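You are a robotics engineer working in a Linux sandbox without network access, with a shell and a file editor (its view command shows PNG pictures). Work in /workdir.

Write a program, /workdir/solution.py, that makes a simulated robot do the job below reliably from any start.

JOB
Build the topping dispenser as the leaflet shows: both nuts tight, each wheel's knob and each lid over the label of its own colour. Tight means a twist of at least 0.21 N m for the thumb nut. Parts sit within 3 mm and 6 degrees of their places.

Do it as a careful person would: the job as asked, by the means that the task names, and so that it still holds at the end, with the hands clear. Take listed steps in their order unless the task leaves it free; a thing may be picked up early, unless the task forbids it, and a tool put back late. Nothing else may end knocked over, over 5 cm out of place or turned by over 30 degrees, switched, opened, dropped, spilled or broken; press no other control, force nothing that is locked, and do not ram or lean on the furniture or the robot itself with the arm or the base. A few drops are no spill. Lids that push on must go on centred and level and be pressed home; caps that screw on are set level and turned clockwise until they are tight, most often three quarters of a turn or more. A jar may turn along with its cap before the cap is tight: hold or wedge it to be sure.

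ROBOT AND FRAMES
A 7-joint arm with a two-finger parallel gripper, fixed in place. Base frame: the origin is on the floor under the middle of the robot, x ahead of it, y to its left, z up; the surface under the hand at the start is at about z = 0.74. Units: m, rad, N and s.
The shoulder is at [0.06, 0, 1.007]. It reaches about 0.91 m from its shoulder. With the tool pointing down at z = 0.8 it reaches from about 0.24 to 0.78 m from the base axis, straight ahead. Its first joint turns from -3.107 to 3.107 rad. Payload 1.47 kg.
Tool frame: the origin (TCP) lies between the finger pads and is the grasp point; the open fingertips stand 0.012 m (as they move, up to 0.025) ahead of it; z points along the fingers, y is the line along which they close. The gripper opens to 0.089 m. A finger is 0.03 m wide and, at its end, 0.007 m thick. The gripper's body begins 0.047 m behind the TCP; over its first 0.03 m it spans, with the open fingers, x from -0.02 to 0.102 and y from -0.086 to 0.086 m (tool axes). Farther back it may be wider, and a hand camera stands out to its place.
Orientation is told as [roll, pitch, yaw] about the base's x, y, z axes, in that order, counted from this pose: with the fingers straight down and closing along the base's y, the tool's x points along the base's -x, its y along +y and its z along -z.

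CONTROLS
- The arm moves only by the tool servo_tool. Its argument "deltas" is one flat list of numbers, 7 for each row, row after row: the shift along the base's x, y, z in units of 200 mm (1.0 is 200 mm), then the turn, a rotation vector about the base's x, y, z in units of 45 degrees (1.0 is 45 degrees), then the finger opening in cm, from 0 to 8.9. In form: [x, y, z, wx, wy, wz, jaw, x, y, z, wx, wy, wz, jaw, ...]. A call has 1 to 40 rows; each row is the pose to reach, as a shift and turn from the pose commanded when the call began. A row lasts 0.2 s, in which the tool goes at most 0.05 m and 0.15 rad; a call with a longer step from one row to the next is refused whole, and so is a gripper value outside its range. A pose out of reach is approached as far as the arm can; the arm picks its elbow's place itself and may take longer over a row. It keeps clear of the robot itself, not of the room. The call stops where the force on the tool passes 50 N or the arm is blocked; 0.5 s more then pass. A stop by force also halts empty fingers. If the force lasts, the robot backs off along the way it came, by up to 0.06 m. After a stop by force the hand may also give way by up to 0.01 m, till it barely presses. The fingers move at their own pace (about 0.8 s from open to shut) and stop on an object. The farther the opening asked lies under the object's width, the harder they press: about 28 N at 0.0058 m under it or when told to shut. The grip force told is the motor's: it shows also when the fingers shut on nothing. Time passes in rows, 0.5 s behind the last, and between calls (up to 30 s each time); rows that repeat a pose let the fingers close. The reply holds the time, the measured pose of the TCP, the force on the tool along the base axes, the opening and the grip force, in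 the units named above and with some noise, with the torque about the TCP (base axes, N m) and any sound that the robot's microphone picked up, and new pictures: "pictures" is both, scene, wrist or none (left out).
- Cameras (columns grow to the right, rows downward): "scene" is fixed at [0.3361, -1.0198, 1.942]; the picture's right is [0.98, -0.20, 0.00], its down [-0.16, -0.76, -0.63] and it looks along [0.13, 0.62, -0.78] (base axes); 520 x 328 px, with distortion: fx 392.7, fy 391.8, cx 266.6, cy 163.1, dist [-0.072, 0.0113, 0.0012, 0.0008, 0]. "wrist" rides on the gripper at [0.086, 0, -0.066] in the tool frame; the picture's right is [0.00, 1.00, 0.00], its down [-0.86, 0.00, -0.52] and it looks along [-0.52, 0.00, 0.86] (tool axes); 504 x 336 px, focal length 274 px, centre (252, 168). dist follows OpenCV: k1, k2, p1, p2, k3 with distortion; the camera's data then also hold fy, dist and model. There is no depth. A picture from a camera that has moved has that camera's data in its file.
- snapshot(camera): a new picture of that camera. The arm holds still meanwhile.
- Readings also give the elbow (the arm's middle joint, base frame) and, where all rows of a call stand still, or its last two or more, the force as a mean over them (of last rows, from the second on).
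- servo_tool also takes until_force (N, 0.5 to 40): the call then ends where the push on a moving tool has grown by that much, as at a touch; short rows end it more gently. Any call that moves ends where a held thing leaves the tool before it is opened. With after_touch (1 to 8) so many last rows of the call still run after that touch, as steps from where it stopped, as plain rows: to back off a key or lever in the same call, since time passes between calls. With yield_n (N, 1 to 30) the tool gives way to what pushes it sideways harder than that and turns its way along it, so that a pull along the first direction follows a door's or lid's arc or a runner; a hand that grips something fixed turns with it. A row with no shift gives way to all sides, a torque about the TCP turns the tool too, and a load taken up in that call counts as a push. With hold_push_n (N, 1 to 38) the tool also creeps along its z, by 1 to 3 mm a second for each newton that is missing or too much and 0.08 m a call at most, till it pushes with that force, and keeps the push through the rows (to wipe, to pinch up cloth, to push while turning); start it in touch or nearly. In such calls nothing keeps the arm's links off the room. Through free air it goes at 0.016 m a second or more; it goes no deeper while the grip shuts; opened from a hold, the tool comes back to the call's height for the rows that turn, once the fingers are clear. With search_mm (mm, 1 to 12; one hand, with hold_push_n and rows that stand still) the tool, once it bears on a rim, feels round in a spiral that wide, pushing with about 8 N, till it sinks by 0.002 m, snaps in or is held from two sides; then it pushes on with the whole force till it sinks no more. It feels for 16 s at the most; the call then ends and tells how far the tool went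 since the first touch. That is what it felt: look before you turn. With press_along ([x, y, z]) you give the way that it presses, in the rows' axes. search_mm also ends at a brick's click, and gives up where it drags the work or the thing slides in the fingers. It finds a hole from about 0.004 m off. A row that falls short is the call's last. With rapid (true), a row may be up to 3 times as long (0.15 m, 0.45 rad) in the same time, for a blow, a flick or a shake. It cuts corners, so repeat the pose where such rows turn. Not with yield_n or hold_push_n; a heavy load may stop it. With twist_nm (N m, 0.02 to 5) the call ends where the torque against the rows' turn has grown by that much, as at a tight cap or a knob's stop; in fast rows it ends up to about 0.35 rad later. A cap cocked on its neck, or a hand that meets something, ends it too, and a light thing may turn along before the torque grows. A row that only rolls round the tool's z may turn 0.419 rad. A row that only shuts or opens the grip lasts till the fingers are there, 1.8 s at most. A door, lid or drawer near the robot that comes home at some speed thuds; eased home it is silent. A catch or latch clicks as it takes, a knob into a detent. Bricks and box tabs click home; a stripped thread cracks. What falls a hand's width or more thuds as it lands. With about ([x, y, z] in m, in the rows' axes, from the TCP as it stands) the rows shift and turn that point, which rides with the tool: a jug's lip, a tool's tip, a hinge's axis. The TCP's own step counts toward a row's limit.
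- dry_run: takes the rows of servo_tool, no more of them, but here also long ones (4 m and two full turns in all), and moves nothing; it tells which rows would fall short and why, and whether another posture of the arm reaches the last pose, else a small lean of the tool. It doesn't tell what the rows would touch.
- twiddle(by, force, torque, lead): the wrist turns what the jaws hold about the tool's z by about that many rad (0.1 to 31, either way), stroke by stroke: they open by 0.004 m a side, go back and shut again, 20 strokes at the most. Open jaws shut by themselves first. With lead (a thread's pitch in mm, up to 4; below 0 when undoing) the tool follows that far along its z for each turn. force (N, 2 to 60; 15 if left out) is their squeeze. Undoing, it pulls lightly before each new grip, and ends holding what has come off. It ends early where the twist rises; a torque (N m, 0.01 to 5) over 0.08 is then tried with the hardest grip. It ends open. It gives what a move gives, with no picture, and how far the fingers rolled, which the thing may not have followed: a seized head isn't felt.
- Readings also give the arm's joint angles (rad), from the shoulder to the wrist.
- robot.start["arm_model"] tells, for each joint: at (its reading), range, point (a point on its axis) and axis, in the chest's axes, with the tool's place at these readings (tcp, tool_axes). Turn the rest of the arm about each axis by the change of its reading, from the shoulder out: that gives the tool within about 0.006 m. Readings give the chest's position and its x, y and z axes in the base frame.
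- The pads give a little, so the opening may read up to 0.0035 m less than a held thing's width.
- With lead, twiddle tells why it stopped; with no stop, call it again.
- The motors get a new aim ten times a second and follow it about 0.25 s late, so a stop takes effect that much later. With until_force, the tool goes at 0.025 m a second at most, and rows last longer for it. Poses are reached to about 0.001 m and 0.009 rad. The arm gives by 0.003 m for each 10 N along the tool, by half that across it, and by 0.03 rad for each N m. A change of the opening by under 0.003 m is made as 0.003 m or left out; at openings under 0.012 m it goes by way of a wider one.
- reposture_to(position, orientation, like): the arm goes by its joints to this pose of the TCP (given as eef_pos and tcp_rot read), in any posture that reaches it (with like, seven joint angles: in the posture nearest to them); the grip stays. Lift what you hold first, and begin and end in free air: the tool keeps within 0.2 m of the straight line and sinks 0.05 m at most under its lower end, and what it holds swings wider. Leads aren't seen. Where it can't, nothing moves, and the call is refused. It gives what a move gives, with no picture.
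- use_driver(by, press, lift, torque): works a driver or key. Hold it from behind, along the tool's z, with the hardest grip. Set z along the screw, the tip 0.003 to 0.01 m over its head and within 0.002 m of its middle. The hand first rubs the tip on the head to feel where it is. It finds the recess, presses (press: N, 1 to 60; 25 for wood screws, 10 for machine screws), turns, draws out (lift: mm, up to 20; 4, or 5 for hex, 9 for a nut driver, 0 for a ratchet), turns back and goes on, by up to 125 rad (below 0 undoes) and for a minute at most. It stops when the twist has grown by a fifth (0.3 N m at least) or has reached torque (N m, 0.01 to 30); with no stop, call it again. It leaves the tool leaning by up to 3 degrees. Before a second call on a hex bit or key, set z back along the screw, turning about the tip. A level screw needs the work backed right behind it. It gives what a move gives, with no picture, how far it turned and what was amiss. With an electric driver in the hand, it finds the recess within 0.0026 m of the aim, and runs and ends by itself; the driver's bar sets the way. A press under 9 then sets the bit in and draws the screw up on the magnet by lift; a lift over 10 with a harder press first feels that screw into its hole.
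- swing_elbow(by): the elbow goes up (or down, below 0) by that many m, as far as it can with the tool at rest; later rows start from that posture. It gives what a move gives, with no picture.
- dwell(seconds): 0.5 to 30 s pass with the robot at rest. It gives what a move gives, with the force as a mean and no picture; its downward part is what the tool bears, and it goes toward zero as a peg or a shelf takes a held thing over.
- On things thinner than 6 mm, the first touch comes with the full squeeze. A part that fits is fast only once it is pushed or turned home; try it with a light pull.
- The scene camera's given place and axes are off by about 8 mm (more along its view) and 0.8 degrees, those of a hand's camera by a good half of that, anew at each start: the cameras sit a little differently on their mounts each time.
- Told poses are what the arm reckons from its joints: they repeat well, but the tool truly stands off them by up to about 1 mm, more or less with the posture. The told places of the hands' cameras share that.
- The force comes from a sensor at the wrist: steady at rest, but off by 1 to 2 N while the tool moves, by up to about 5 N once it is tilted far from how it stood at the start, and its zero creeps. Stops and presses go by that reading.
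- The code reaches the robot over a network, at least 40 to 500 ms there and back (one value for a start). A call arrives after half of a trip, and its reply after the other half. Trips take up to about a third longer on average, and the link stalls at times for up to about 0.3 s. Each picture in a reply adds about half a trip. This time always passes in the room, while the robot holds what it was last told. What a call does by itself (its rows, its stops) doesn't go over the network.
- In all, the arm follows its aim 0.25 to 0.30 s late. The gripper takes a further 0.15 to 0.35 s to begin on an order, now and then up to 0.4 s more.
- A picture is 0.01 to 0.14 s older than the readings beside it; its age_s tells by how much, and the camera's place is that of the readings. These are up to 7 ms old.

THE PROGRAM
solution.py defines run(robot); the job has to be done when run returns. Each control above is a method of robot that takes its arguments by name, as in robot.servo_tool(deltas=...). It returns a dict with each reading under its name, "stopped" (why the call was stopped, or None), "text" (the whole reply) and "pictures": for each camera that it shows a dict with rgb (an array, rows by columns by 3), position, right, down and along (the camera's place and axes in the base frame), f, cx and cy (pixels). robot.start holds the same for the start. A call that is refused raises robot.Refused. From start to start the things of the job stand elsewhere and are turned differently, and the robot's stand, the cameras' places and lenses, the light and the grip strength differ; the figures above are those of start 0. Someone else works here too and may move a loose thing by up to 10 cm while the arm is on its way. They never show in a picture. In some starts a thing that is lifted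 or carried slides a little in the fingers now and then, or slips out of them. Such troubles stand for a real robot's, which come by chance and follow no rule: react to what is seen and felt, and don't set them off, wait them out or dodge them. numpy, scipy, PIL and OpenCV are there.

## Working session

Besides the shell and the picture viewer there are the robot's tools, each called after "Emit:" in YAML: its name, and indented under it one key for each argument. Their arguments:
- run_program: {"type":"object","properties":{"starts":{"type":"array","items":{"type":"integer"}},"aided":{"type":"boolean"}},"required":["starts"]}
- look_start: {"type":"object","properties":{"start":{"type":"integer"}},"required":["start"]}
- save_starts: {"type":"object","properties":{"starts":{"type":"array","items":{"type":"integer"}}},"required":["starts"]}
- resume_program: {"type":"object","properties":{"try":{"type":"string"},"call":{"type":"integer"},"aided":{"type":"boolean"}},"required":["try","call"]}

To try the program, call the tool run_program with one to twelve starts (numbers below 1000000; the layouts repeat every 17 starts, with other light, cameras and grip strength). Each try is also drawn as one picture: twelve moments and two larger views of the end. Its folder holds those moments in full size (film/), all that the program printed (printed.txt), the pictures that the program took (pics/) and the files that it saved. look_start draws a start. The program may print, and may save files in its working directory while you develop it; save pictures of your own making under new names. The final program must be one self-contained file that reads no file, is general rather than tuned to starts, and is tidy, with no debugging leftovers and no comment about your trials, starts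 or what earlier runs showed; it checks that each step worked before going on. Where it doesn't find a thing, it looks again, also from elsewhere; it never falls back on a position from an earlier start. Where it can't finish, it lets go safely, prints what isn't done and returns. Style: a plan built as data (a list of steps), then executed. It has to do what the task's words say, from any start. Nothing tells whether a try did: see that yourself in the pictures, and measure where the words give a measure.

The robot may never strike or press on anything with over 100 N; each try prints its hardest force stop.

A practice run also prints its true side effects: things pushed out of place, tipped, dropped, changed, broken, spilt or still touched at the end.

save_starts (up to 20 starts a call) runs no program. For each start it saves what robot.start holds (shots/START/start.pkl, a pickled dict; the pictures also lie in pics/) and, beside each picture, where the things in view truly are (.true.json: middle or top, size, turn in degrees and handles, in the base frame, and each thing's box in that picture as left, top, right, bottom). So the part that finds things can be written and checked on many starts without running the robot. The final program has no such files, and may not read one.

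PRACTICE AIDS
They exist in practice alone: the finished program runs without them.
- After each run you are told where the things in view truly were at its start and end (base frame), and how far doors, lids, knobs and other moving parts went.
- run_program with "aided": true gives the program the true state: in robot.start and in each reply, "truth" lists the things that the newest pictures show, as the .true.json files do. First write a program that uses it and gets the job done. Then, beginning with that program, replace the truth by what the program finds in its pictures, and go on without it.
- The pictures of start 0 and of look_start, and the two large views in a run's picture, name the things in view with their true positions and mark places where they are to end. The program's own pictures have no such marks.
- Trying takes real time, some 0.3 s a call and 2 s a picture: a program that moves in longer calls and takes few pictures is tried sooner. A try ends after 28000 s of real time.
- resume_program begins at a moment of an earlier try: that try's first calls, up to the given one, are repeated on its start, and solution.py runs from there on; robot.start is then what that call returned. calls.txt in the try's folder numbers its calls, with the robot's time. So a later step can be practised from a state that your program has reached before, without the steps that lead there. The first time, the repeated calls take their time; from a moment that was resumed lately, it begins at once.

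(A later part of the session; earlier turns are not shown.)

```bash
cd /workdir; cat src/70_job.py
```

```text
# ---------------------------------------------------------------- the job

NUT_TORQUE, NUT_PITCH = 0.3, 1.25
ON_THE_TABLE = (0, 8 * MM, 16 * MM)
SWEEPS = (0.58, 0.42)
MOST_SLIDE = (0.02, 15 * DEG)


class Job:
    def __init__(self, robot, seats):
        self.arm, self.scene = Arm(robot), Scene()
        self.planner = Planner(self.arm, self.scene, seats)
        self.held, self.grasp, self.in_hand, self.origin = None, None, None, None
        self.focus, self.seat, self.rest_sites, self.doubtful = None, None, [], []

    # ---- moving and looking

    @property
    def load(self):
        """The points of the held part in the tool's frame."""
        return carry(self.in_hand, self.held.kind.shape.filling)

    def go(self, goal):
        """Moves the hand to the goal. It feels its way where a part that sags in the fingers could meet the dispenser."""
        def clear(pose):
            sagged = (Thing(self.held.kind, shifted(pose @ self.in_hand, -by * UP)) for by in (0.02, 0.04, 0.06))
            return all(thing.gap(self.scene.built()) > 8 * MM for thing in sagged)

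        def cramped():
            beyond = self.arm.line(goal, backed_off(goal, -HOVER), 0.04)
            return self.planner.rehearsed(self.planner.route(goal) + beyond, self.scene.things) < ELBOW_ROOM

        if not self.held and (self.arm.wound_up() or cramped()):
            self.straighten_up(goal)
        route = self.planner.carrying_route(goal, self.held, self.load) if self.held else self.planner.route(goal)
        free = list(itertools.takewhile(clear, route)) if self.held else route
        self.arm.move(free)
        self.arm.move(route[len(free):], until_force=5)

    def back_off(self, by=HOVER):
        self.arm.move_to(backed_off(self.arm.aim, by))

    def straighten_up(self, toward=None):
        """Raises the hand above everything and brings the arm into its usual posture, ready for the pose that is to follow."""
        height, toward = self.scene.table + READY_HEIGHT, self.arm.pose if toward is None else toward
        above = shifted(self.arm.aim, (height - self.arm.pose[2, 3]) * UP)
        if self.arm.follow(self.arm.line(self.arm.aim, above, 0.04)) and self.arm.pose[2, 3] < height - 0.08:
            self.arm.call("swing_elbow", by=0.3)
            self.arm.move_to(above)
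        for swing in (1, 0.6, 0):
            with suppress(Trouble):
                return self.arm.unwind(self.planner.ready(toward, swing))

    def overlook(self, bearing, way, radius):
        """A picture from high up, looking round the shoulder one way or the other."""
        pose = self.arm.pose_at(bearing, radius, self.scene.table + 0.31, way * 90 * DEG, 0, -4 * DEG)
        self.go(pose @ frame(rotation=turn(12 * DEG * LEFT)))
        if self.arm.jaw < Arm.OPEN:
            self.arm.set_jaw(Arm.OPEN)
        return self.arm.look()

    def look_at(self, point, distance, angles):
        """Pictures with the point in their middle. Each has the hand's spin, and a nod toward looking straight down."""
        views = []
        for spin, nod in angles[::self.ways()[0]]:
            rotation = self.arm.pose_at(heading(point - self.arm.shoulder), 0, 0, spin * DEG)[:3, :3] @ turn(nod * DEG * LEFT)
            pose = frame(point - rotation @ carry(self.arm.eye.mount, distance * unit(UP - 0.15 * LEFT)), rotation)
            self.go(self.planner.lifted(pose))
            views.append(self.arm.look())
        return views

    def ways(self):
        """The two ways in which the camera can be turned, the nearer one first."""
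        return (1, -1) if self.arm.angles[6] > 0 else (-1, 1)

    def sweep(self, radius):
        middle = heading(self.scene.stand.middle - self.arm.shoulder)
        return [self.overlook(middle + way * angle * DEG, way, radius + 0.03 * way)
                for way in self.ways() for angle in range(-66, 50, 22)]

    def look_round(self, point):
        bearing, radius = self.arm.polar(frame(point, FINGERS_DOWN))[:2]
        radius = np.clip(radius, 0.38, 0.59)
        return [self.overlook(bearing + way * back / radius, way, radius + out)
                for way in self.ways() for back, out in ((-0.26, 0), (-0.16, 0.06), (-0.08, -0.06), (0.03, 0))]

    def glance(self, hover, kind):
        """A second picture from beside the pose; it takes in the near end of a long part."""
        inward = np.sign(hover[:3, 1] @ (self.arm.shoulder - hover[:3, 3]))
        self.go(self.planner.lifted(hover @ frame((max(kind.shape.filling[:, 0].max() - 0.07, 0), 0.05 * inward, -0.03))))
        return self.arm.look()

    # ---- finding things

    def find_stand(self):
        for way, angle in itertools.product(self.ways(), (-15, -40, 10, -65, 35, -90, 60)):
            self.scene.things = []
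            view = self.overlook(way * angle * DEG, way, 0.5)
            for stand in self.scene.sightings(self.scene.chart_of([view], view.pose[:3, 3], 0.8), STAND)[:1]:
                stand.mounted, self.scene.stand, self.scene.things = True, stand, [stand]
                angles = (150, 20), (80, 0), (10, 20), (-40, -10), (-90, 25), (-150, 0)
                views = self.look_at(stand.middle, 0.27, angles)
                if self.scene.calibrate(views, stand.pose, 4) > 0.7 and self.scene.calibrate(views, self.felt(stand), 0) > 0.7:
                    return
        raise Trouble("the stand is not to be seen")

    def felt(self, stand):
        """The stand's pose at the height that a light touch on its pocket's floor tells."""
        self.arm.jaw = 0.02
        floor = carry(stand.pose, (0, MIDLINE * MM, BASE_HEIGHT * MM + fingertip(self.arm.jaw)))
        tool = self.arm.pose_at(*self.arm.polar(frame(floor, FINGERS_DOWN))[:3], 0)
        self.go(backed_off(tool, 0.02))
        higher = self.arm.feel_to(backed_off(tool, -8 * MM), 3, backed_off(tool, 9 * MM), 0.7 * MM) - 8 * MM
        touched = self.arm.reply["stopped"] and abs(higher) < 5 * MM
        self.back_off()
        return shifted(stand.pose, higher * UP) if touched else stand.pose

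    def find_parts(self):
        views = []
        for radius in SWEEPS:
            views += self.sweep(radius)
            self.scene.take_stock(views)
            if not self.scene.missing():
                break
        self.comb(views)
        self.make_do()
        self.rest_sites = [bridge.middle for bridge in self.scene.loose(BRIDGE)]

    def find_rest(self):
        """Notes the rest that the bridge plate lay on, so that the hand can keep clear of it."""
        for site in self.rest_sites:
            views = self.look_at(site, 0.3, ((110, 10), (0, 10), (-110, 10)))
            self.scene.things += self.scene.sightings(self.scene.chart_of(views, site, 0.25), REST)[:1]

    def search(self, point):
        """Looks again, first round the point and then everywhere, till all parts are accounted for."""
        views = self.look_round(point)
        self.scene.review(views)
        self.hunt(views, point, 0.2, ON_THE_TABLE)
        along = np.clip(carry(inverse(self.scene.stand.pose), point)[0], -0.12, 0.12)
        self.hunt_on_dispenser(views, along)
        for radius in SWEEPS:
            if self.scene.missing():
                views += self.sweep(radius)
                self.scene.review(views)
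                self.comb(views)
        self.make_do()

    def make_do(self):
        """Takes the best of the doubtful finds for the parts that are still missing."""
        for _, thing in sorted(self.doubtful, key=lambda pair: -pair[0]):
            if thing.station in self.scene.lacking(thing.kind) and self.scene.overlap(thing) < 7 * MM:
                self.scene.things.append(thing)
        self.doubtful = []

    def comb(self, views):
        """Searches all of the table and the dispenser for the parts that are missing."""
        middle = heading(self.scene.stand.middle - self.arm.shoulder)
        for angle, radius in itertools.product((0, 28, -28, 56, -56), (0.36, 0.72)):
            self.hunt(views, self.arm.pose_at(middle + angle * DEG, radius, 0, 0)[:3, 3], 0.19, ON_THE_TABLE)
        for along in (-0.12, 0, 0.12):
            self.hunt_on_dispenser(views, along)

    def hunt_on_dispenser(self, views, along):
        top = max(thing.points[:, 2].max() for thing in self.scene.built()) - self.scene.table
        self.hunt(views, carry(self.scene.stand.pose, (along, 0, 0)), 0.07, np.arange(24 * MM, top + 8 * MM, 8 * MM))

    def hunt(self, views, centre, reach, rises):
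        for kind in self.scene.missing():
            seated = [Thing(kind, self.seat.releases(self.scene.stand)[0])] if self.seat and self.seat.kind is kind else []
            for _ in self.scene.lacking(kind):
                if not self.examine(seated + self.scene.rummage(kind, views, centre, reach, rises), views):
                    break

    def examine(self, guesses, views):
        """Looks closely at the likeliest guesses. Returns whether one of them is a missing part."""
        rated = [thing for merit, thing in self.scene.weigh(guesses, views) if merit > FAIR_FIT]
        for _ in range(2):
            if not rated:
                break
            kind, middle, height = rated[0].kind, rated[0].middle, rated[0].points[:, 2].min() - self.scene.table
            here = [thing for thing in rated if length(thing.middle - middle) < 0.04]
            rated = [thing for thing in rated if thing not in here]
            close = self.look_at(middle, 0.28 if kind.long else 0.2, ((150, 10), (60, 0), (-20, 20), (-110, 0)))
            rises = np.add(ON_THE_TABLE, max(height - 8 * MM, 0))
            here = here[:8] + self.scene.rummage(kind, close, middle, 0.03, rises)
            for merit, thing in self.scene.weigh(here, views + close)[:1]:
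                self.scene.settle(thing, views + close)
                if merit > kind.sure and thing.station in self.scene.lacking(kind):
                    self.scene.things.append(thing)
                    return True
                if merit > GOOD_FIT - 0.07:
                    self.doubtful.append((merit, thing))
        return False

    # ---- taking and moving parts

    def surround(self, thing, tool, opening):
        """Brings the open fingers to this pose in the thing's frame, after a last look at the thing."""
        kind, self.focus = thing.kind, thing.middle
        self.arm.jaw, hover = opening, backed_off(thing.pose @ tool)
        views = [self.glance(hover, kind)] if kind in (TRAY, GRATE) else []
        try:
            self.go(hover)
        except Trouble:
            self.planner.balked.append(thing.pose @ tool)
            raise
        doubt = spread(2, 1, 1, 2) if kind is BRIDGE else spread(2, 0, 0, 3 * (kind is not NUT or tilt(thing.pose) > 30 * DEG))
        pose, share = self.scene.fit(thing, views + [self.arm.look()], doubt, reaches=(5, 3, 2, 2))
        if share < FAIR_FIT - 0.2 * self.planner.whim:
            raise self.lose(thing, "is not where it was")
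        thing.pose, tool = pose, pose @ tool
        short = self.arm.feel_to(tool, 6, backed_off(tool, HOVER - 5 * MM))
        if short > (2.5 if self.arm.reply["stopped"] else 5) * MM:
            self.planner.balked.append(tool)
            raise self.lose(thing, "could not be reached: the hand met something")

    def lose(self, thing, reason):
        """Forgets where the thing is, so that it will be looked for."""
        self.scene.things, self.focus = self.scene.without(thing), thing.middle
        return Trouble(f"the {thing.kind.name} {reason}")

    def pick(self, thing, grasp):
        self.surround(thing, grasp.tool, grasp.width + PLAY)
        self.arm.set_jaw(grasp.width - 10 * MM)
        if abs(self.arm.opening - grasp.width + MM) > 3.5 * MM:
            raise self.lose(thing, "was not between the fingers")
        self.held, self.grasp, self.in_hand, self.origin = thing, grasp, inverse(grasp.tool), thing.pose
        if thing.gap(self.scene.built()) > 3 * MM:
            self.back_off(LIFT)
        elif self.arm.feel_to(backed_off(self.arm.aim, LIFT), 12) > 5 * MM:
            self.let_go()
            raise self.lose(thing, "is stuck")

    def let_go(self):
        self.held.pose, self.held = self.arm.pose @ self.in_hand, None
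        self.arm.set_jaw(self.grasp.width + PLAY)

    def check_grip(self, view):
        """Measures how far the part has slid down or swivelled between the pads. Returns whether it was seen there."""
        thing, camera, tip = self.held, inverse(view.pose) @ view.tool, fingertip(self.grasp.width)
        if not self.arm.squeezing:
            raise Trouble(f"the {thing.kind.name} slipped out of the fingers")
        pivot = (tip + max(self.load[:, 2].min(), tip - 25 * MM)) / 2 * UP
        lengthwise = 0.02 if thing.kind in (TRAY, GRATE) and self.grasp.upright else 2

        def fit(down, swivel, reaches=(8, 6, 4, 3, 2, 2)):
            return fit_edges([(view, thing.kind.shape, ())], lambda x: [camera @ nudged(self.in_hand, x, pivot)],
                             np.r_[lengthwise * MM, MM, 3 * MM, DEG, max(abs(swivel) - 20, 4) * DEG, DEG], reaches,
                             np.r_[-down * MM * view.tool[2, :3], 0, swivel * DEG, 0])

        step, share = fit(0, 0, (4, 3, 3, 2, 2))
        swivels = range(-72, 73, 8) if thing.kind is WHEEL else range(-24, 25, 8) if share < 0.6 else (0,)
        farther = max(itertools.starmap(fit, itertools.product((0, 4, 8), swivels)), key=lambda result: result[1])
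        if farther[1] > share + 0.06:
            step, share = farther
        if share >= POOR_FIT:
            self.in_hand = nudged(self.in_hand, step, pivot)
        thing.pose = view.tool @ self.in_hand
        return share >= POOR_FIT

    def put_down(self, places):
        """Carries the held part to one of the places and lets it go. If it may end askew, it has to be looked for afterwards."""
        place = self.planner.handiest(places, inverse(self.in_hand), self.scene.without(self.held))
        thing, planned = self.held, place @ inverse(self.in_hand)
        self.go(backed_off(planned, LIFT))
        seen = self.check_grip(self.arm.look())
        self.focus, tool = carry(place, thing.kind.shape.middle), shifted(place @ inverse(self.in_hand), -1.5 * MM * UP)
        if not near(tool, planned, *MOST_SLIDE):
            raise Trouble(f"the {thing.kind.name} has slid too far in the fingers")
        if self.arm.feel_to(tool, 3, backed_off(tool, LIFT - 5 * MM)) > 12 * MM and seen:
            self.scene.bare &= ~self.scene.covered([Thing(thing.kind, place)], 0.02)
            raise Trouble(f"something is in the way where the {thing.kind.name} was to be put down")
        self.let_go()
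        if seen and tilt(place) < DEG:
            thing.pose = flat(*thing.pose[:2, 3], place[2, 3], heading(thing.pose[:, 0]))
        else:
            self.scene.things.remove(thing)
        self.back_off()

    def drag(self, shift):
        """Draws a part over the table under the fingertips. It has to be looked for afterwards."""
        thing, way = shift.thing, difference(shift.thing.pose, shift.places[0])[0]
        self.surround(thing, inverse(thing.pose) @ shift.tool, NARROW)
        self.scene.things.remove(thing)
        self.focus = thing.middle + way
        self.arm.feel_to(shifted(self.arm.aim, -0.03 * UP), 2.5, step=2 * MM)
        if "blocked" in (self.arm.reply["stopped"] or ""):
            self.planner.balked.append(shift.tool)
            raise Trouble(f"the {thing.kind.name} could not be reached: the arm was blocked")
        self.arm.press(5, self.arm.line(self.arm.aim, shifted(self.arm.aim, way), 5 * MM))
        self.back_off()

    def rearrange(self, shift):
        if shift.grasp:
            self.pick(shift.thing, shift.grasp)
            self.put_down(shift.places)
        else:
            self.drag(shift)
        if self.scene.missing():
            self.search(self.focus)

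    def fetch(self, seat):
        """Takes a part for the seat in hand, in a grasp that it can be mounted with."""
        for _ in range(7):
            choices, onward = [thing for thing in self.scene.loose() if seat.takes(thing)], self.planner.seating_costs(seat)
            if not choices:
                raise Trouble(f"no {seat.kind.name} for this place is to be seen")
            thing = min(choices, key=lambda each: (each.gap(self.scene.built()) > 3 * MM, not self.planner.gets_cut_off(each),
                                                   self.planner.best_grasp(each, onward)[0], self.planner.best_grasp(each)[0]))
            cost, grasp = self.planner.best_grasp(thing, onward)
            if np.isfinite(cost):
                return self.pick(thing, grasp)
            shift = self.planner.remedy(thing)
            if not shift:
                raise self.lose(thing, "cannot be taken as it lies")
            self.rearrange(shift)
        raise Trouble(f"there is no way to take the {seat.kind.name}")

    def bring_forward(self):
        """Parks those parts elsewhere that the growing dispenser would cut off from the hand."""
        for _ in range(6):
            cut_off = filter(self.planner.gets_cut_off, self.scene.loose())
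            shift = next(filter(None, map(self.planner.remedy, cut_off)), None)
            if not shift:
                break
            self.rearrange(shift)

    # ---- mounting

    def insert(self, seat):
        """Brings the held part over its seat, aims anew and lowers it. Returns how far above its place it stopped."""
        kind, others = seat.kind, self.scene.without(self.held)
        tools = seat.releases(self.scene.stand) @ inverse(self.in_hand)
        turning = np.abs(self.arm.links(tools).spin - self.arm.angles[6])
        which = np.argmin(self.planner.strain(tools, self.grasp.width, others) + 0.02 * turning)
        self.go(shifted(tools[which], (kind.entry + 25) * MM * UP))
        self.focus, view = tools[which, :3, 3], self.arm.look()
        seen = self.check_grip(view)
        self.scene.follow_dispenser([view])
        tool = seat.releases(self.scene.stand)[which] @ inverse(self.in_hand)
        room = self.planner.room(tool[None], self.grasp.width + PLAY, others)[0]
        if not (seen and near(tool, tools[which], *MOST_SLIDE) and room > -MM):
            raise Trouble(f"the {kind.name} has slid too far in the fingers")
        self.arm.move_to(shifted(tool, (kind.entry + 6) * MM * UP), until_force=6)
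        high = self.arm.feel_to(shifted(tool, -4 * MM * UP), 4) - 4 * MM
        if kind.push and high > 1.8 * MM:
            self.arm.press(kind.push, search_mm=3.0)
        if kind in (HOPPER, LID):
            self.arm.press(kind.push)
            if 1.5 * MM < self.arm.pose[2, 3] - tool[2, 3] < (kind.entry - 2) * MM:
                self.arm.press(35)
        return self.arm.pose[2, 3] - tool[2, 3]

    def set_in(self, seat):
        """Fetches a part, puts it in the seat and opens the fingers."""
        self.seat = seat
        self.fetch(seat)
        thing = self.held
        for _ in range(3):
            if self.insert(seat) < 0.5 * seat.kind.entry * MM:
                self.let_go()
                return thing
            self.back_off(0.035)
        raise Trouble(f"the {seat.kind.name} does not go in")

    def confirm(self, seat, thing):
        """Draws the hand back and measures whether the part sits in its place. A wheel is free to roll there."""
        self.back_off()
        thing.pose[2, 3] = seat.pose(self.scene.stand)[2, 3]
        views = [self.arm.look(), self.glance(self.arm.aim, thing.kind)]
        self.scene.follow_dispenser(views)
        tries = [nudged(frame(), np.r_[0, 0, rise * MM, 0, roll * DEG, 0], thing.kind.shape.middle)
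                 for rise in (0, 4) for roll in (range(-24, 25, 12) if thing.kind is WHEEL else (0,))]
        thing.pose, share = self.scene.fit(thing, views, spread(2, 3, 2, 2), tries, (5, 4, 3, 2, 2))
        if share < POOR_FIT or not seat.holds(thing, self.scene.stand):
            raise self.lose(thing, "does not sit in its place")
        thing.mounted, self.scene.filled[seat], self.seat, self.planner.balked = True, thing, None, []

    def mount(self, seat):
        self.confirm(seat, self.set_in(seat))

    def screw_on(self, seat):
        """Sets a nut on its stud, runs it down and tightens it. One that is on the stud already is first eased off."""
        foot = seat.pose(self.scene.stand)[:3, 3]
        nut = next((nut for nut in self.scene.loose(NUT) if length(nut.pose[:3, 3] - foot - 4 * MM * UP) < 7 * MM), None)
        if nut:
            grasp = self.planner.best_grasp(nut, self.planner.seating_costs(seat))[1] or NUT.grasps[0]
            self.surround(nut, grasp.tool, grasp.width + PLAY)
            self.twiddle(-3.0, 2 * NUT_TORQUE)
        else:
            nut = self.set_in(seat)
        height = np.clip(nut.pose[2, 3] - foot[2], 0, NUT.drop * MM)
        for _ in range(5):
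            tool = flat(*foot[:2], foot[2] + height) @ NUT.grasps[0].tool
            self.arm.move_to(frame(tool[:3, 3], turn(heading(-self.arm.aim[:, 0]) * UP) @ FINGERS_DOWN))
            stopped = self.twiddle(20.0, NUT_TORQUE)
            if "torque" in stopped:
                return self.confirm(seat, nut)
            if "nothing" in stopped:
                break
            height = max(height - self.arm.reply["fingers rolled"] / (2 * np.pi) * NUT_PITCH * MM, 0)
        raise self.lose(nut, "does not get tight")

    def twiddle(self, angle, torque):
        stopped = self.arm.call("twiddle", by=angle, force=15.0, torque=torque, lead=float(np.copysign(NUT_PITCH, angle)))
        return stopped or ""

    def inspect(self):
        """Measures once more that every part which can be seen sits in its place."""
        views = self.look_round(self.scene.stand.middle)
        self.scene.follow_dispenser(views)
        for seat, thing in self.scene.filled.items():
            pose, share = self.scene.fit(thing, views, spread(1, 1, 1, 1))
            if share > GOOD_FIT and not seat.holds(Thing(thing.kind, pose), self.scene.stand) or self.scene.gone(thing, views):
                print(f"Not sure that {seat} is still in its place.")

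    # ---- when something goes wrong

    def empty_hand(self):
        if self.held:
            self.held.pose = self.arm.pose @ self.in_hand
        if self.held and self.arm.squeezing:
            self.back_off(0.03)
            self.check_grip(self.arm.look())
            self.put_down(self.planner.refuge(self.held, inverse(self.in_hand), self.grasp.width, self.origin))
            return
        if self.held:
            self.lose(self.held, "fell")
            self.held = None
        elif self.arm.squeezing:
            self.arm.set_jaw(self.arm.opening + PLAY)
        if self.arm.pose[2, 3] < self.scene.table + 0.3:
            self.back_off()

    def recover(self):
        """Empties the hand and finds out anew where things are."""
        self.empty_hand()
        self.straighten_up()
        if self.focus is not None:
            self.search(self.focus)

    def withdraw(self):
        """Leaves the hand empty, open and well clear of everything."""
        self.empty_hand()
        self.straighten_up()
        self.arm.jaw = Arm.OPEN
        bearing, _, z, spin, *_ = self.arm.polar(self.arm.aim)
        self.go(self.arm.pose_at(bearing, 0.35, z, spin))
```

```bash
cd /workdir && cat src/80_plan.py src/40_arm.py
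```

```text
# ---------------------------------------------------------------- the plan, in the leaflet's order

BASE_SEATS = [Seat(TRAY, 0, BASE_HEIGHT), Seat(GRATE, 0, 17.5)]
BRIDGE_SEATS = [Seat(BRIDGE, 0, 100)]
UPPER_SEATS = [
    *(Seat(NUT, x, 108) for x in POSTS),
    *(Seat(CHUTE, x, 86) for x in STATIONS),
    *(Seat(WHEEL, x, 114.6, y=MIDLINE - 9) for x in STATIONS),
    *(Seat(HOPPER, x, 138) for x in STATIONS),
    *(Seat(LID, x, 229) for x in STATIONS),
]


def mounting(seats):
    return [(f"mount {seat}", Job.screw_on if seat.kind is NUT else Job.mount, seat) for seat in seats]


PLAN = [
    ("raise the arm", Job.straighten_up),
    ("find the stand and read its labels", Job.find_stand),
    ("find the parts", Job.find_parts),
    *mounting(BASE_SEATS),
    ("bring forward the parts behind the stand", Job.bring_forward),
    *mounting(BRIDGE_SEATS),
    ("find the bridge plate's empty rest", Job.find_rest),
    *mounting(UPPER_SEATS),
    ("inspect the dispenser", Job.inspect),
]
ATTEMPTS = 8


def carry_out(job, title, action, *arguments):
    """Does one step, recovering and trying again where it goes wrong. Returns whether it got done."""
    for attempt in range(ATTEMPTS):
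        job.planner.whim = min(0.15 * attempt, 0.5)
        try:
            if attempt and action is not Job.withdraw:
                job.recover()
            action(job, *arguments)
            return True
        except Trouble as trouble:
            print(f"{title}: {trouble}")
        except Exception as error:
            print(f"{title}: unforeseen {error!r}")
    return False


def run(robot):
    job = Job(robot, BASE_SEATS + BRIDGE_SEATS + UPPER_SEATS)
    left = list(itertools.dropwhile(lambda step: carry_out(job, *step), PLAN))
    carry_out(job, "withdraw the hand", Job.withdraw)
    print(f"Not done: {'; '.join(title for title, *_ in left)}." if left else "The dispenser is built.")
# ---------------------------------------------------------------- the arm

class Trouble(Exception):
    """A step did not work out."""


@dataclass
class Posture:
    """The arm for a row of poses.

    stretch: from shoulder to wrist; bend: how far the hand is from pointing along the forearm; askew: how far it
    leans out of the arm's plane, which makes the elbow drift aside; spin: the last joint.
    """
    wrist: np.ndarray
    elbow: np.ndarray
    stretch: np.ndarray
    bend: np.ndarray
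    askew: np.ndarray
    spin: np.ndarray


class Joints:
    """The arm's chain of joints. They follow the tool with as little turning as can be, so the elbow drifts about."""

    def __init__(self, start):
        model, chest = start["arm_model"], frame(start["chest position"], np.transpose(start["chest axes"]))
        self.at, self.tool = np.array(model["at"]), chest @ frame(model["tcp"], np.transpose(model["tool_axes"]))
        self.points, self.axes = carry(chest, model["point"]), model["axis"] @ chest[:3, :3].T

    def place(self, angles):
        """The tool's pose at these angles, with a point and the axis of each joint."""
        moved, points, axes = frame(), [], []
        for point, axis, angle in zip(self.points, self.axes, angles - self.at):
            points.append(carry(moved, point))
            axes.append(moved[:3, :3] @ axis)
            moved = moved @ nudged(frame(), np.r_[0, 0, 0, angle * axis], point)
        return moved @ self.tool, np.array(points), np.array(axes)

    def track(self, angles, poses):
        """The angles as the tool goes through the poses."""
        for pose in poses:
            for _ in range(2):
                tool, points, axes = self.place(angles)
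                rates = np.hstack([np.cross(axes, tool[:3, 3] - points), axes]).T
                angles = angles + np.linalg.pinv(rates) @ np.concatenate(difference(tool, pose))
            yield angles

    def forearms(self, angles, poses):
        """Where the wrist and the elbow will be as the tool goes through the poses."""
        return np.swapaxes([self.place(each)[1][[5, 3]] for each in self.track(angles, poses)], 0, 1)


class Arm:
    """Moves the tool, and knows roughly where the arm's links are for a pose of the tool."""
    UPPER_ARM, FOREARM, FOREARM_BEND, WRIST_BACK, WRIST_SIDE = 0.2977, 0.3512, 12.75 * DEG, 0.2468, 0.076
    STRETCH, BEND, SPIN, LEAN, OPEN = 0.641, 0.15, 2.9, 71 * DEG, 0.089

    def __init__(self, robot):
        self.robot, self.jaw, self.joints = robot, self.OPEN, Joints(robot.start)
        self.shoulder = self.joints.points[1]
        self.note(robot.start)
        self.aim = self.pose
        self.eye = Eye(inverse(self.pose) @ camera_pose(robot.start["pictures"]["wrist"]))

    def note(self, reply):
        self.reply, self.opening, self.angles = reply, reply["opening"], np.array(reply["joint angles"])
        self.pose = frame(reply["eef_pos"], Rotation.from_euler("xyz", reply["tcp_rot"]).as_matrix() @ FINGERS_DOWN)

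    def pose_at(self, bearing, radius, z, spin, lean_x=0.0, lean_y=0.0):
        """A pose from polar figures about the shoulder. At spin 0 the camera is on the far side of the hand."""
        about = flat(*self.shoulder[:2], 0, bearing)
        return about @ frame((radius, 0, z), turn((lean_x, lean_y, 0)) @ turn((np.pi - spin) * UP) @ FINGERS_DOWN)

    def polar(self, pose):
        out = pose[:2, 3] - self.shoulder[:2]
        rotation = turn(-heading(out) * UP) @ pose[:3, :3] @ FINGERS_DOWN
        lean = unit(np.cross(UP, rotation[:, 2])) * tilt(rotation)
        spin = wrap(np.pi - heading(turn(-lean) @ rotation[:, 0]))
        return np.array([heading(out), length(out), pose[2, 3], spin, *lean[:2]])

    def links(self, poses):
        """The arm's posture for each pose, with the elbow up; the wrist stays under a hand that points along the forearm."""
        axis = poses[:, :3, 2]
        forearm = poses[:, :3, 3] - self.WRIST_BACK * axis - self.shoulder
        behind, under = forearm.copy(), 0
        for _ in range(4):
            side = unit(axis * (forearm * axis).sum(1, keepdims=True) - forearm + under)
            wrist = behind + self.WRIST_SIDE * side
            stretch = np.linalg.norm(wrist, axis=1, keepdims=True)
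            out = wrist / stretch
            above = unit(UP - out * out[:, 2:])
            slope = np.arccos(np.clip((stretch ** 2 + self.FOREARM ** 2 - self.UPPER_ARM ** 2)
                                      / (2 * stretch * self.FOREARM), -1, 1))
            forearm = out * np.cos(slope + self.FOREARM_BEND) - above * np.sin(slope + self.FOREARM_BEND)
            across = np.cross(out, above)
            askew = np.abs((axis * across).sum(1))
            bend = (axis * np.cross(forearm, across)).sum(1) + 0.6 * askew
            under = np.maximum(self.BEND - bend, 0)[:, None] * np.cross(axis, across)
        elbow = wrist - self.FOREARM * (out * np.cos(slope) - above * np.sin(slope))
        return Posture(wrist + self.shoulder, elbow + self.shoulder, stretch[:, 0], bend, askew,
                       spin=np.arctan2((side * poses[:, :3, 1]).sum(1), -(side * poses[:, :3, 0]).sum(1)))

    def wound_up(self):
        """Whether the elbow or the shoulder has drifted far from the usual posture."""
        return (length(self.links(self.pose[None]).elbow[0] - self.reply["elbow"]) > 0.07
                or abs(self.angles[0] - self.polar(self.pose)[0]) > 1.2)

    def usual_angles(self, pose):
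        """The joint angles for an upright pose, with the elbow up and the arm in one plane."""
        bearing, _, _, spin, *_ = self.polar(pose)
        angles = np.array([bearing, -0.2, 0, 1.9, 0, 1.44, spin])
        return list(self.joints.track(angles, straight(self.joints.place(angles)[0], pose, 0.06)))[-1]

    def drawn_in(self, poses):
        """The poses, each moved toward the shoulder as far as it takes to be within reach."""
        poses = np.array(poses)
        for _ in range(3):
            excess = np.maximum(self.links(poses).stretch - self.STRETCH - 3 * MM, 0)
            poses[:, :2, 3] += excess[:, None] * unit(self.shoulder[:2] - poses[:, :2, 3])
        return poses

    def ends(self, start, goal):
        """Polar figures for a move from here, with the spins on the same side of its limit as the last joint."""
        a, b = self.polar(start), self.polar(goal)
        for figures, joint in ((a, self.angles[6]), (b, self.links(goal[None]).spin[0])):
            figures[3] = joint + wrap(figures[3] - joint)
        return a, b

    def arc(self, start, goal):
        """Poses round the shoulder from start to goal, a row apart."""
        a, b = self.ends(start, goal)
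        bearing, radius, z, spin, *lean = b - a
        count = max(length((bearing * max(a[1], b[1]), radius, z)) / 0.04, length((bearing - spin, *lean)) / 0.125)
        return list(self.drawn_in([self.pose_at(*(a + part * (b - a))) for part in steps(count)]))

    def line(self, start, goal, step=0.025):
        return list(self.drawn_in(straight(start, goal, step)))

    def rows(self, poses):
        """The rows of one call, for as many of the poses as a call takes."""
        rows = []
        for pose in poses[:40]:
            shift, swing = difference(self.aim, pose)
            if length(swing) > 2.8:
                break
            rows.append([*shift / 0.2, *swing / (45 * DEG), np.clip(100 * self.jaw, 0, 8.9)])
        return np.array(rows)

    def call(self, control, aim=None, **arguments):
        """Runs a control and keeps track of the commanded pose. Returns why it stopped early, or None."""
        try:
            self.note(getattr(self.robot, control)(**arguments))
        except self.robot.Refused as refusal:
            raise Trouble(f"{control} was refused: {refusal}") from refusal
        self.aim = self.pose
        if "left the tool" in (self.reply["stopped"] or ""):
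            raise Trouble("the part slipped out of the fingers")
        if aim is not None and not self.reply["stopped"] and near(aim, self.pose, 1.5 * MM, 1.5 * DEG):
            self.aim = between(aim, self.pose, 0.25)
        return self.reply["stopped"]

    def follow(self, poses, **options):
        """Goes through the poses. Returns why the arm stopped early, or None."""
        poses = [pose for a, b in itertools.pairwise([self.aim, *poses]) for pose in straight(a, b, 0.047, 0.145)]
        while poses:
            rows = self.rows(poses)
            aim, poses = poses[len(rows) - 1], poses[len(rows):]
            if self.call("servo_tool", aim, deltas=rows.ravel().tolist(), **options):
                return self.reply["stopped"]
            if not near(aim, self.pose, 0.025, 12 * DEG):
                return "the arm fell short"
        return None

    def move(self, poses, **options):
        stopped = self.follow(poses, **options)
        if stopped:
            raise Trouble(f"a move ended early: {stopped}")

    def move_to(self, goal, **options):
        self.move(self.line(self.aim, goal), **options)

    def feel_to(self, goal, force, via=None, step=5 * MM):
        """Goes slowly toward the goal till it meets that much force. Returns how far it stayed short."""
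        start = self.aim if via is None else via
        self.follow(self.line(self.aim, start, 5 * MM) + self.line(start, goal, step), until_force=force)
        return unit(difference(start, goal)[0]) @ difference(self.pose, goal)[0]

    def press(self, force, poses=None, **options):
        """Bears down with the force, on the spot or while going through the poses."""
        self.follow(poses or [self.aim] * 5, hold_push_n=force, press_along=[0.0, 0.0, -1.0], **options)

    def unwind(self, pose):
        """Goes to the pose in the usual posture."""
        angles = Rotation.from_matrix(pose[:3, :3] @ FINGERS_DOWN).as_euler("xyz")
        self.call("reposture_to", position=pose[:3, 3].tolist(), orientation=angles.tolist(),
                  like=self.usual_angles(pose).tolist())

    @property
    def squeezing(self):
        return self.opening > self.jaw + 3 * MM

    def set_jaw(self, opening):
        self.jaw = opening
        self.follow([self.aim])

    def look(self):
        self.follow([self.aim], pictures="wrist")
        return View(self.reply["pictures"]["wrist"], self.eye, self.opening)
```

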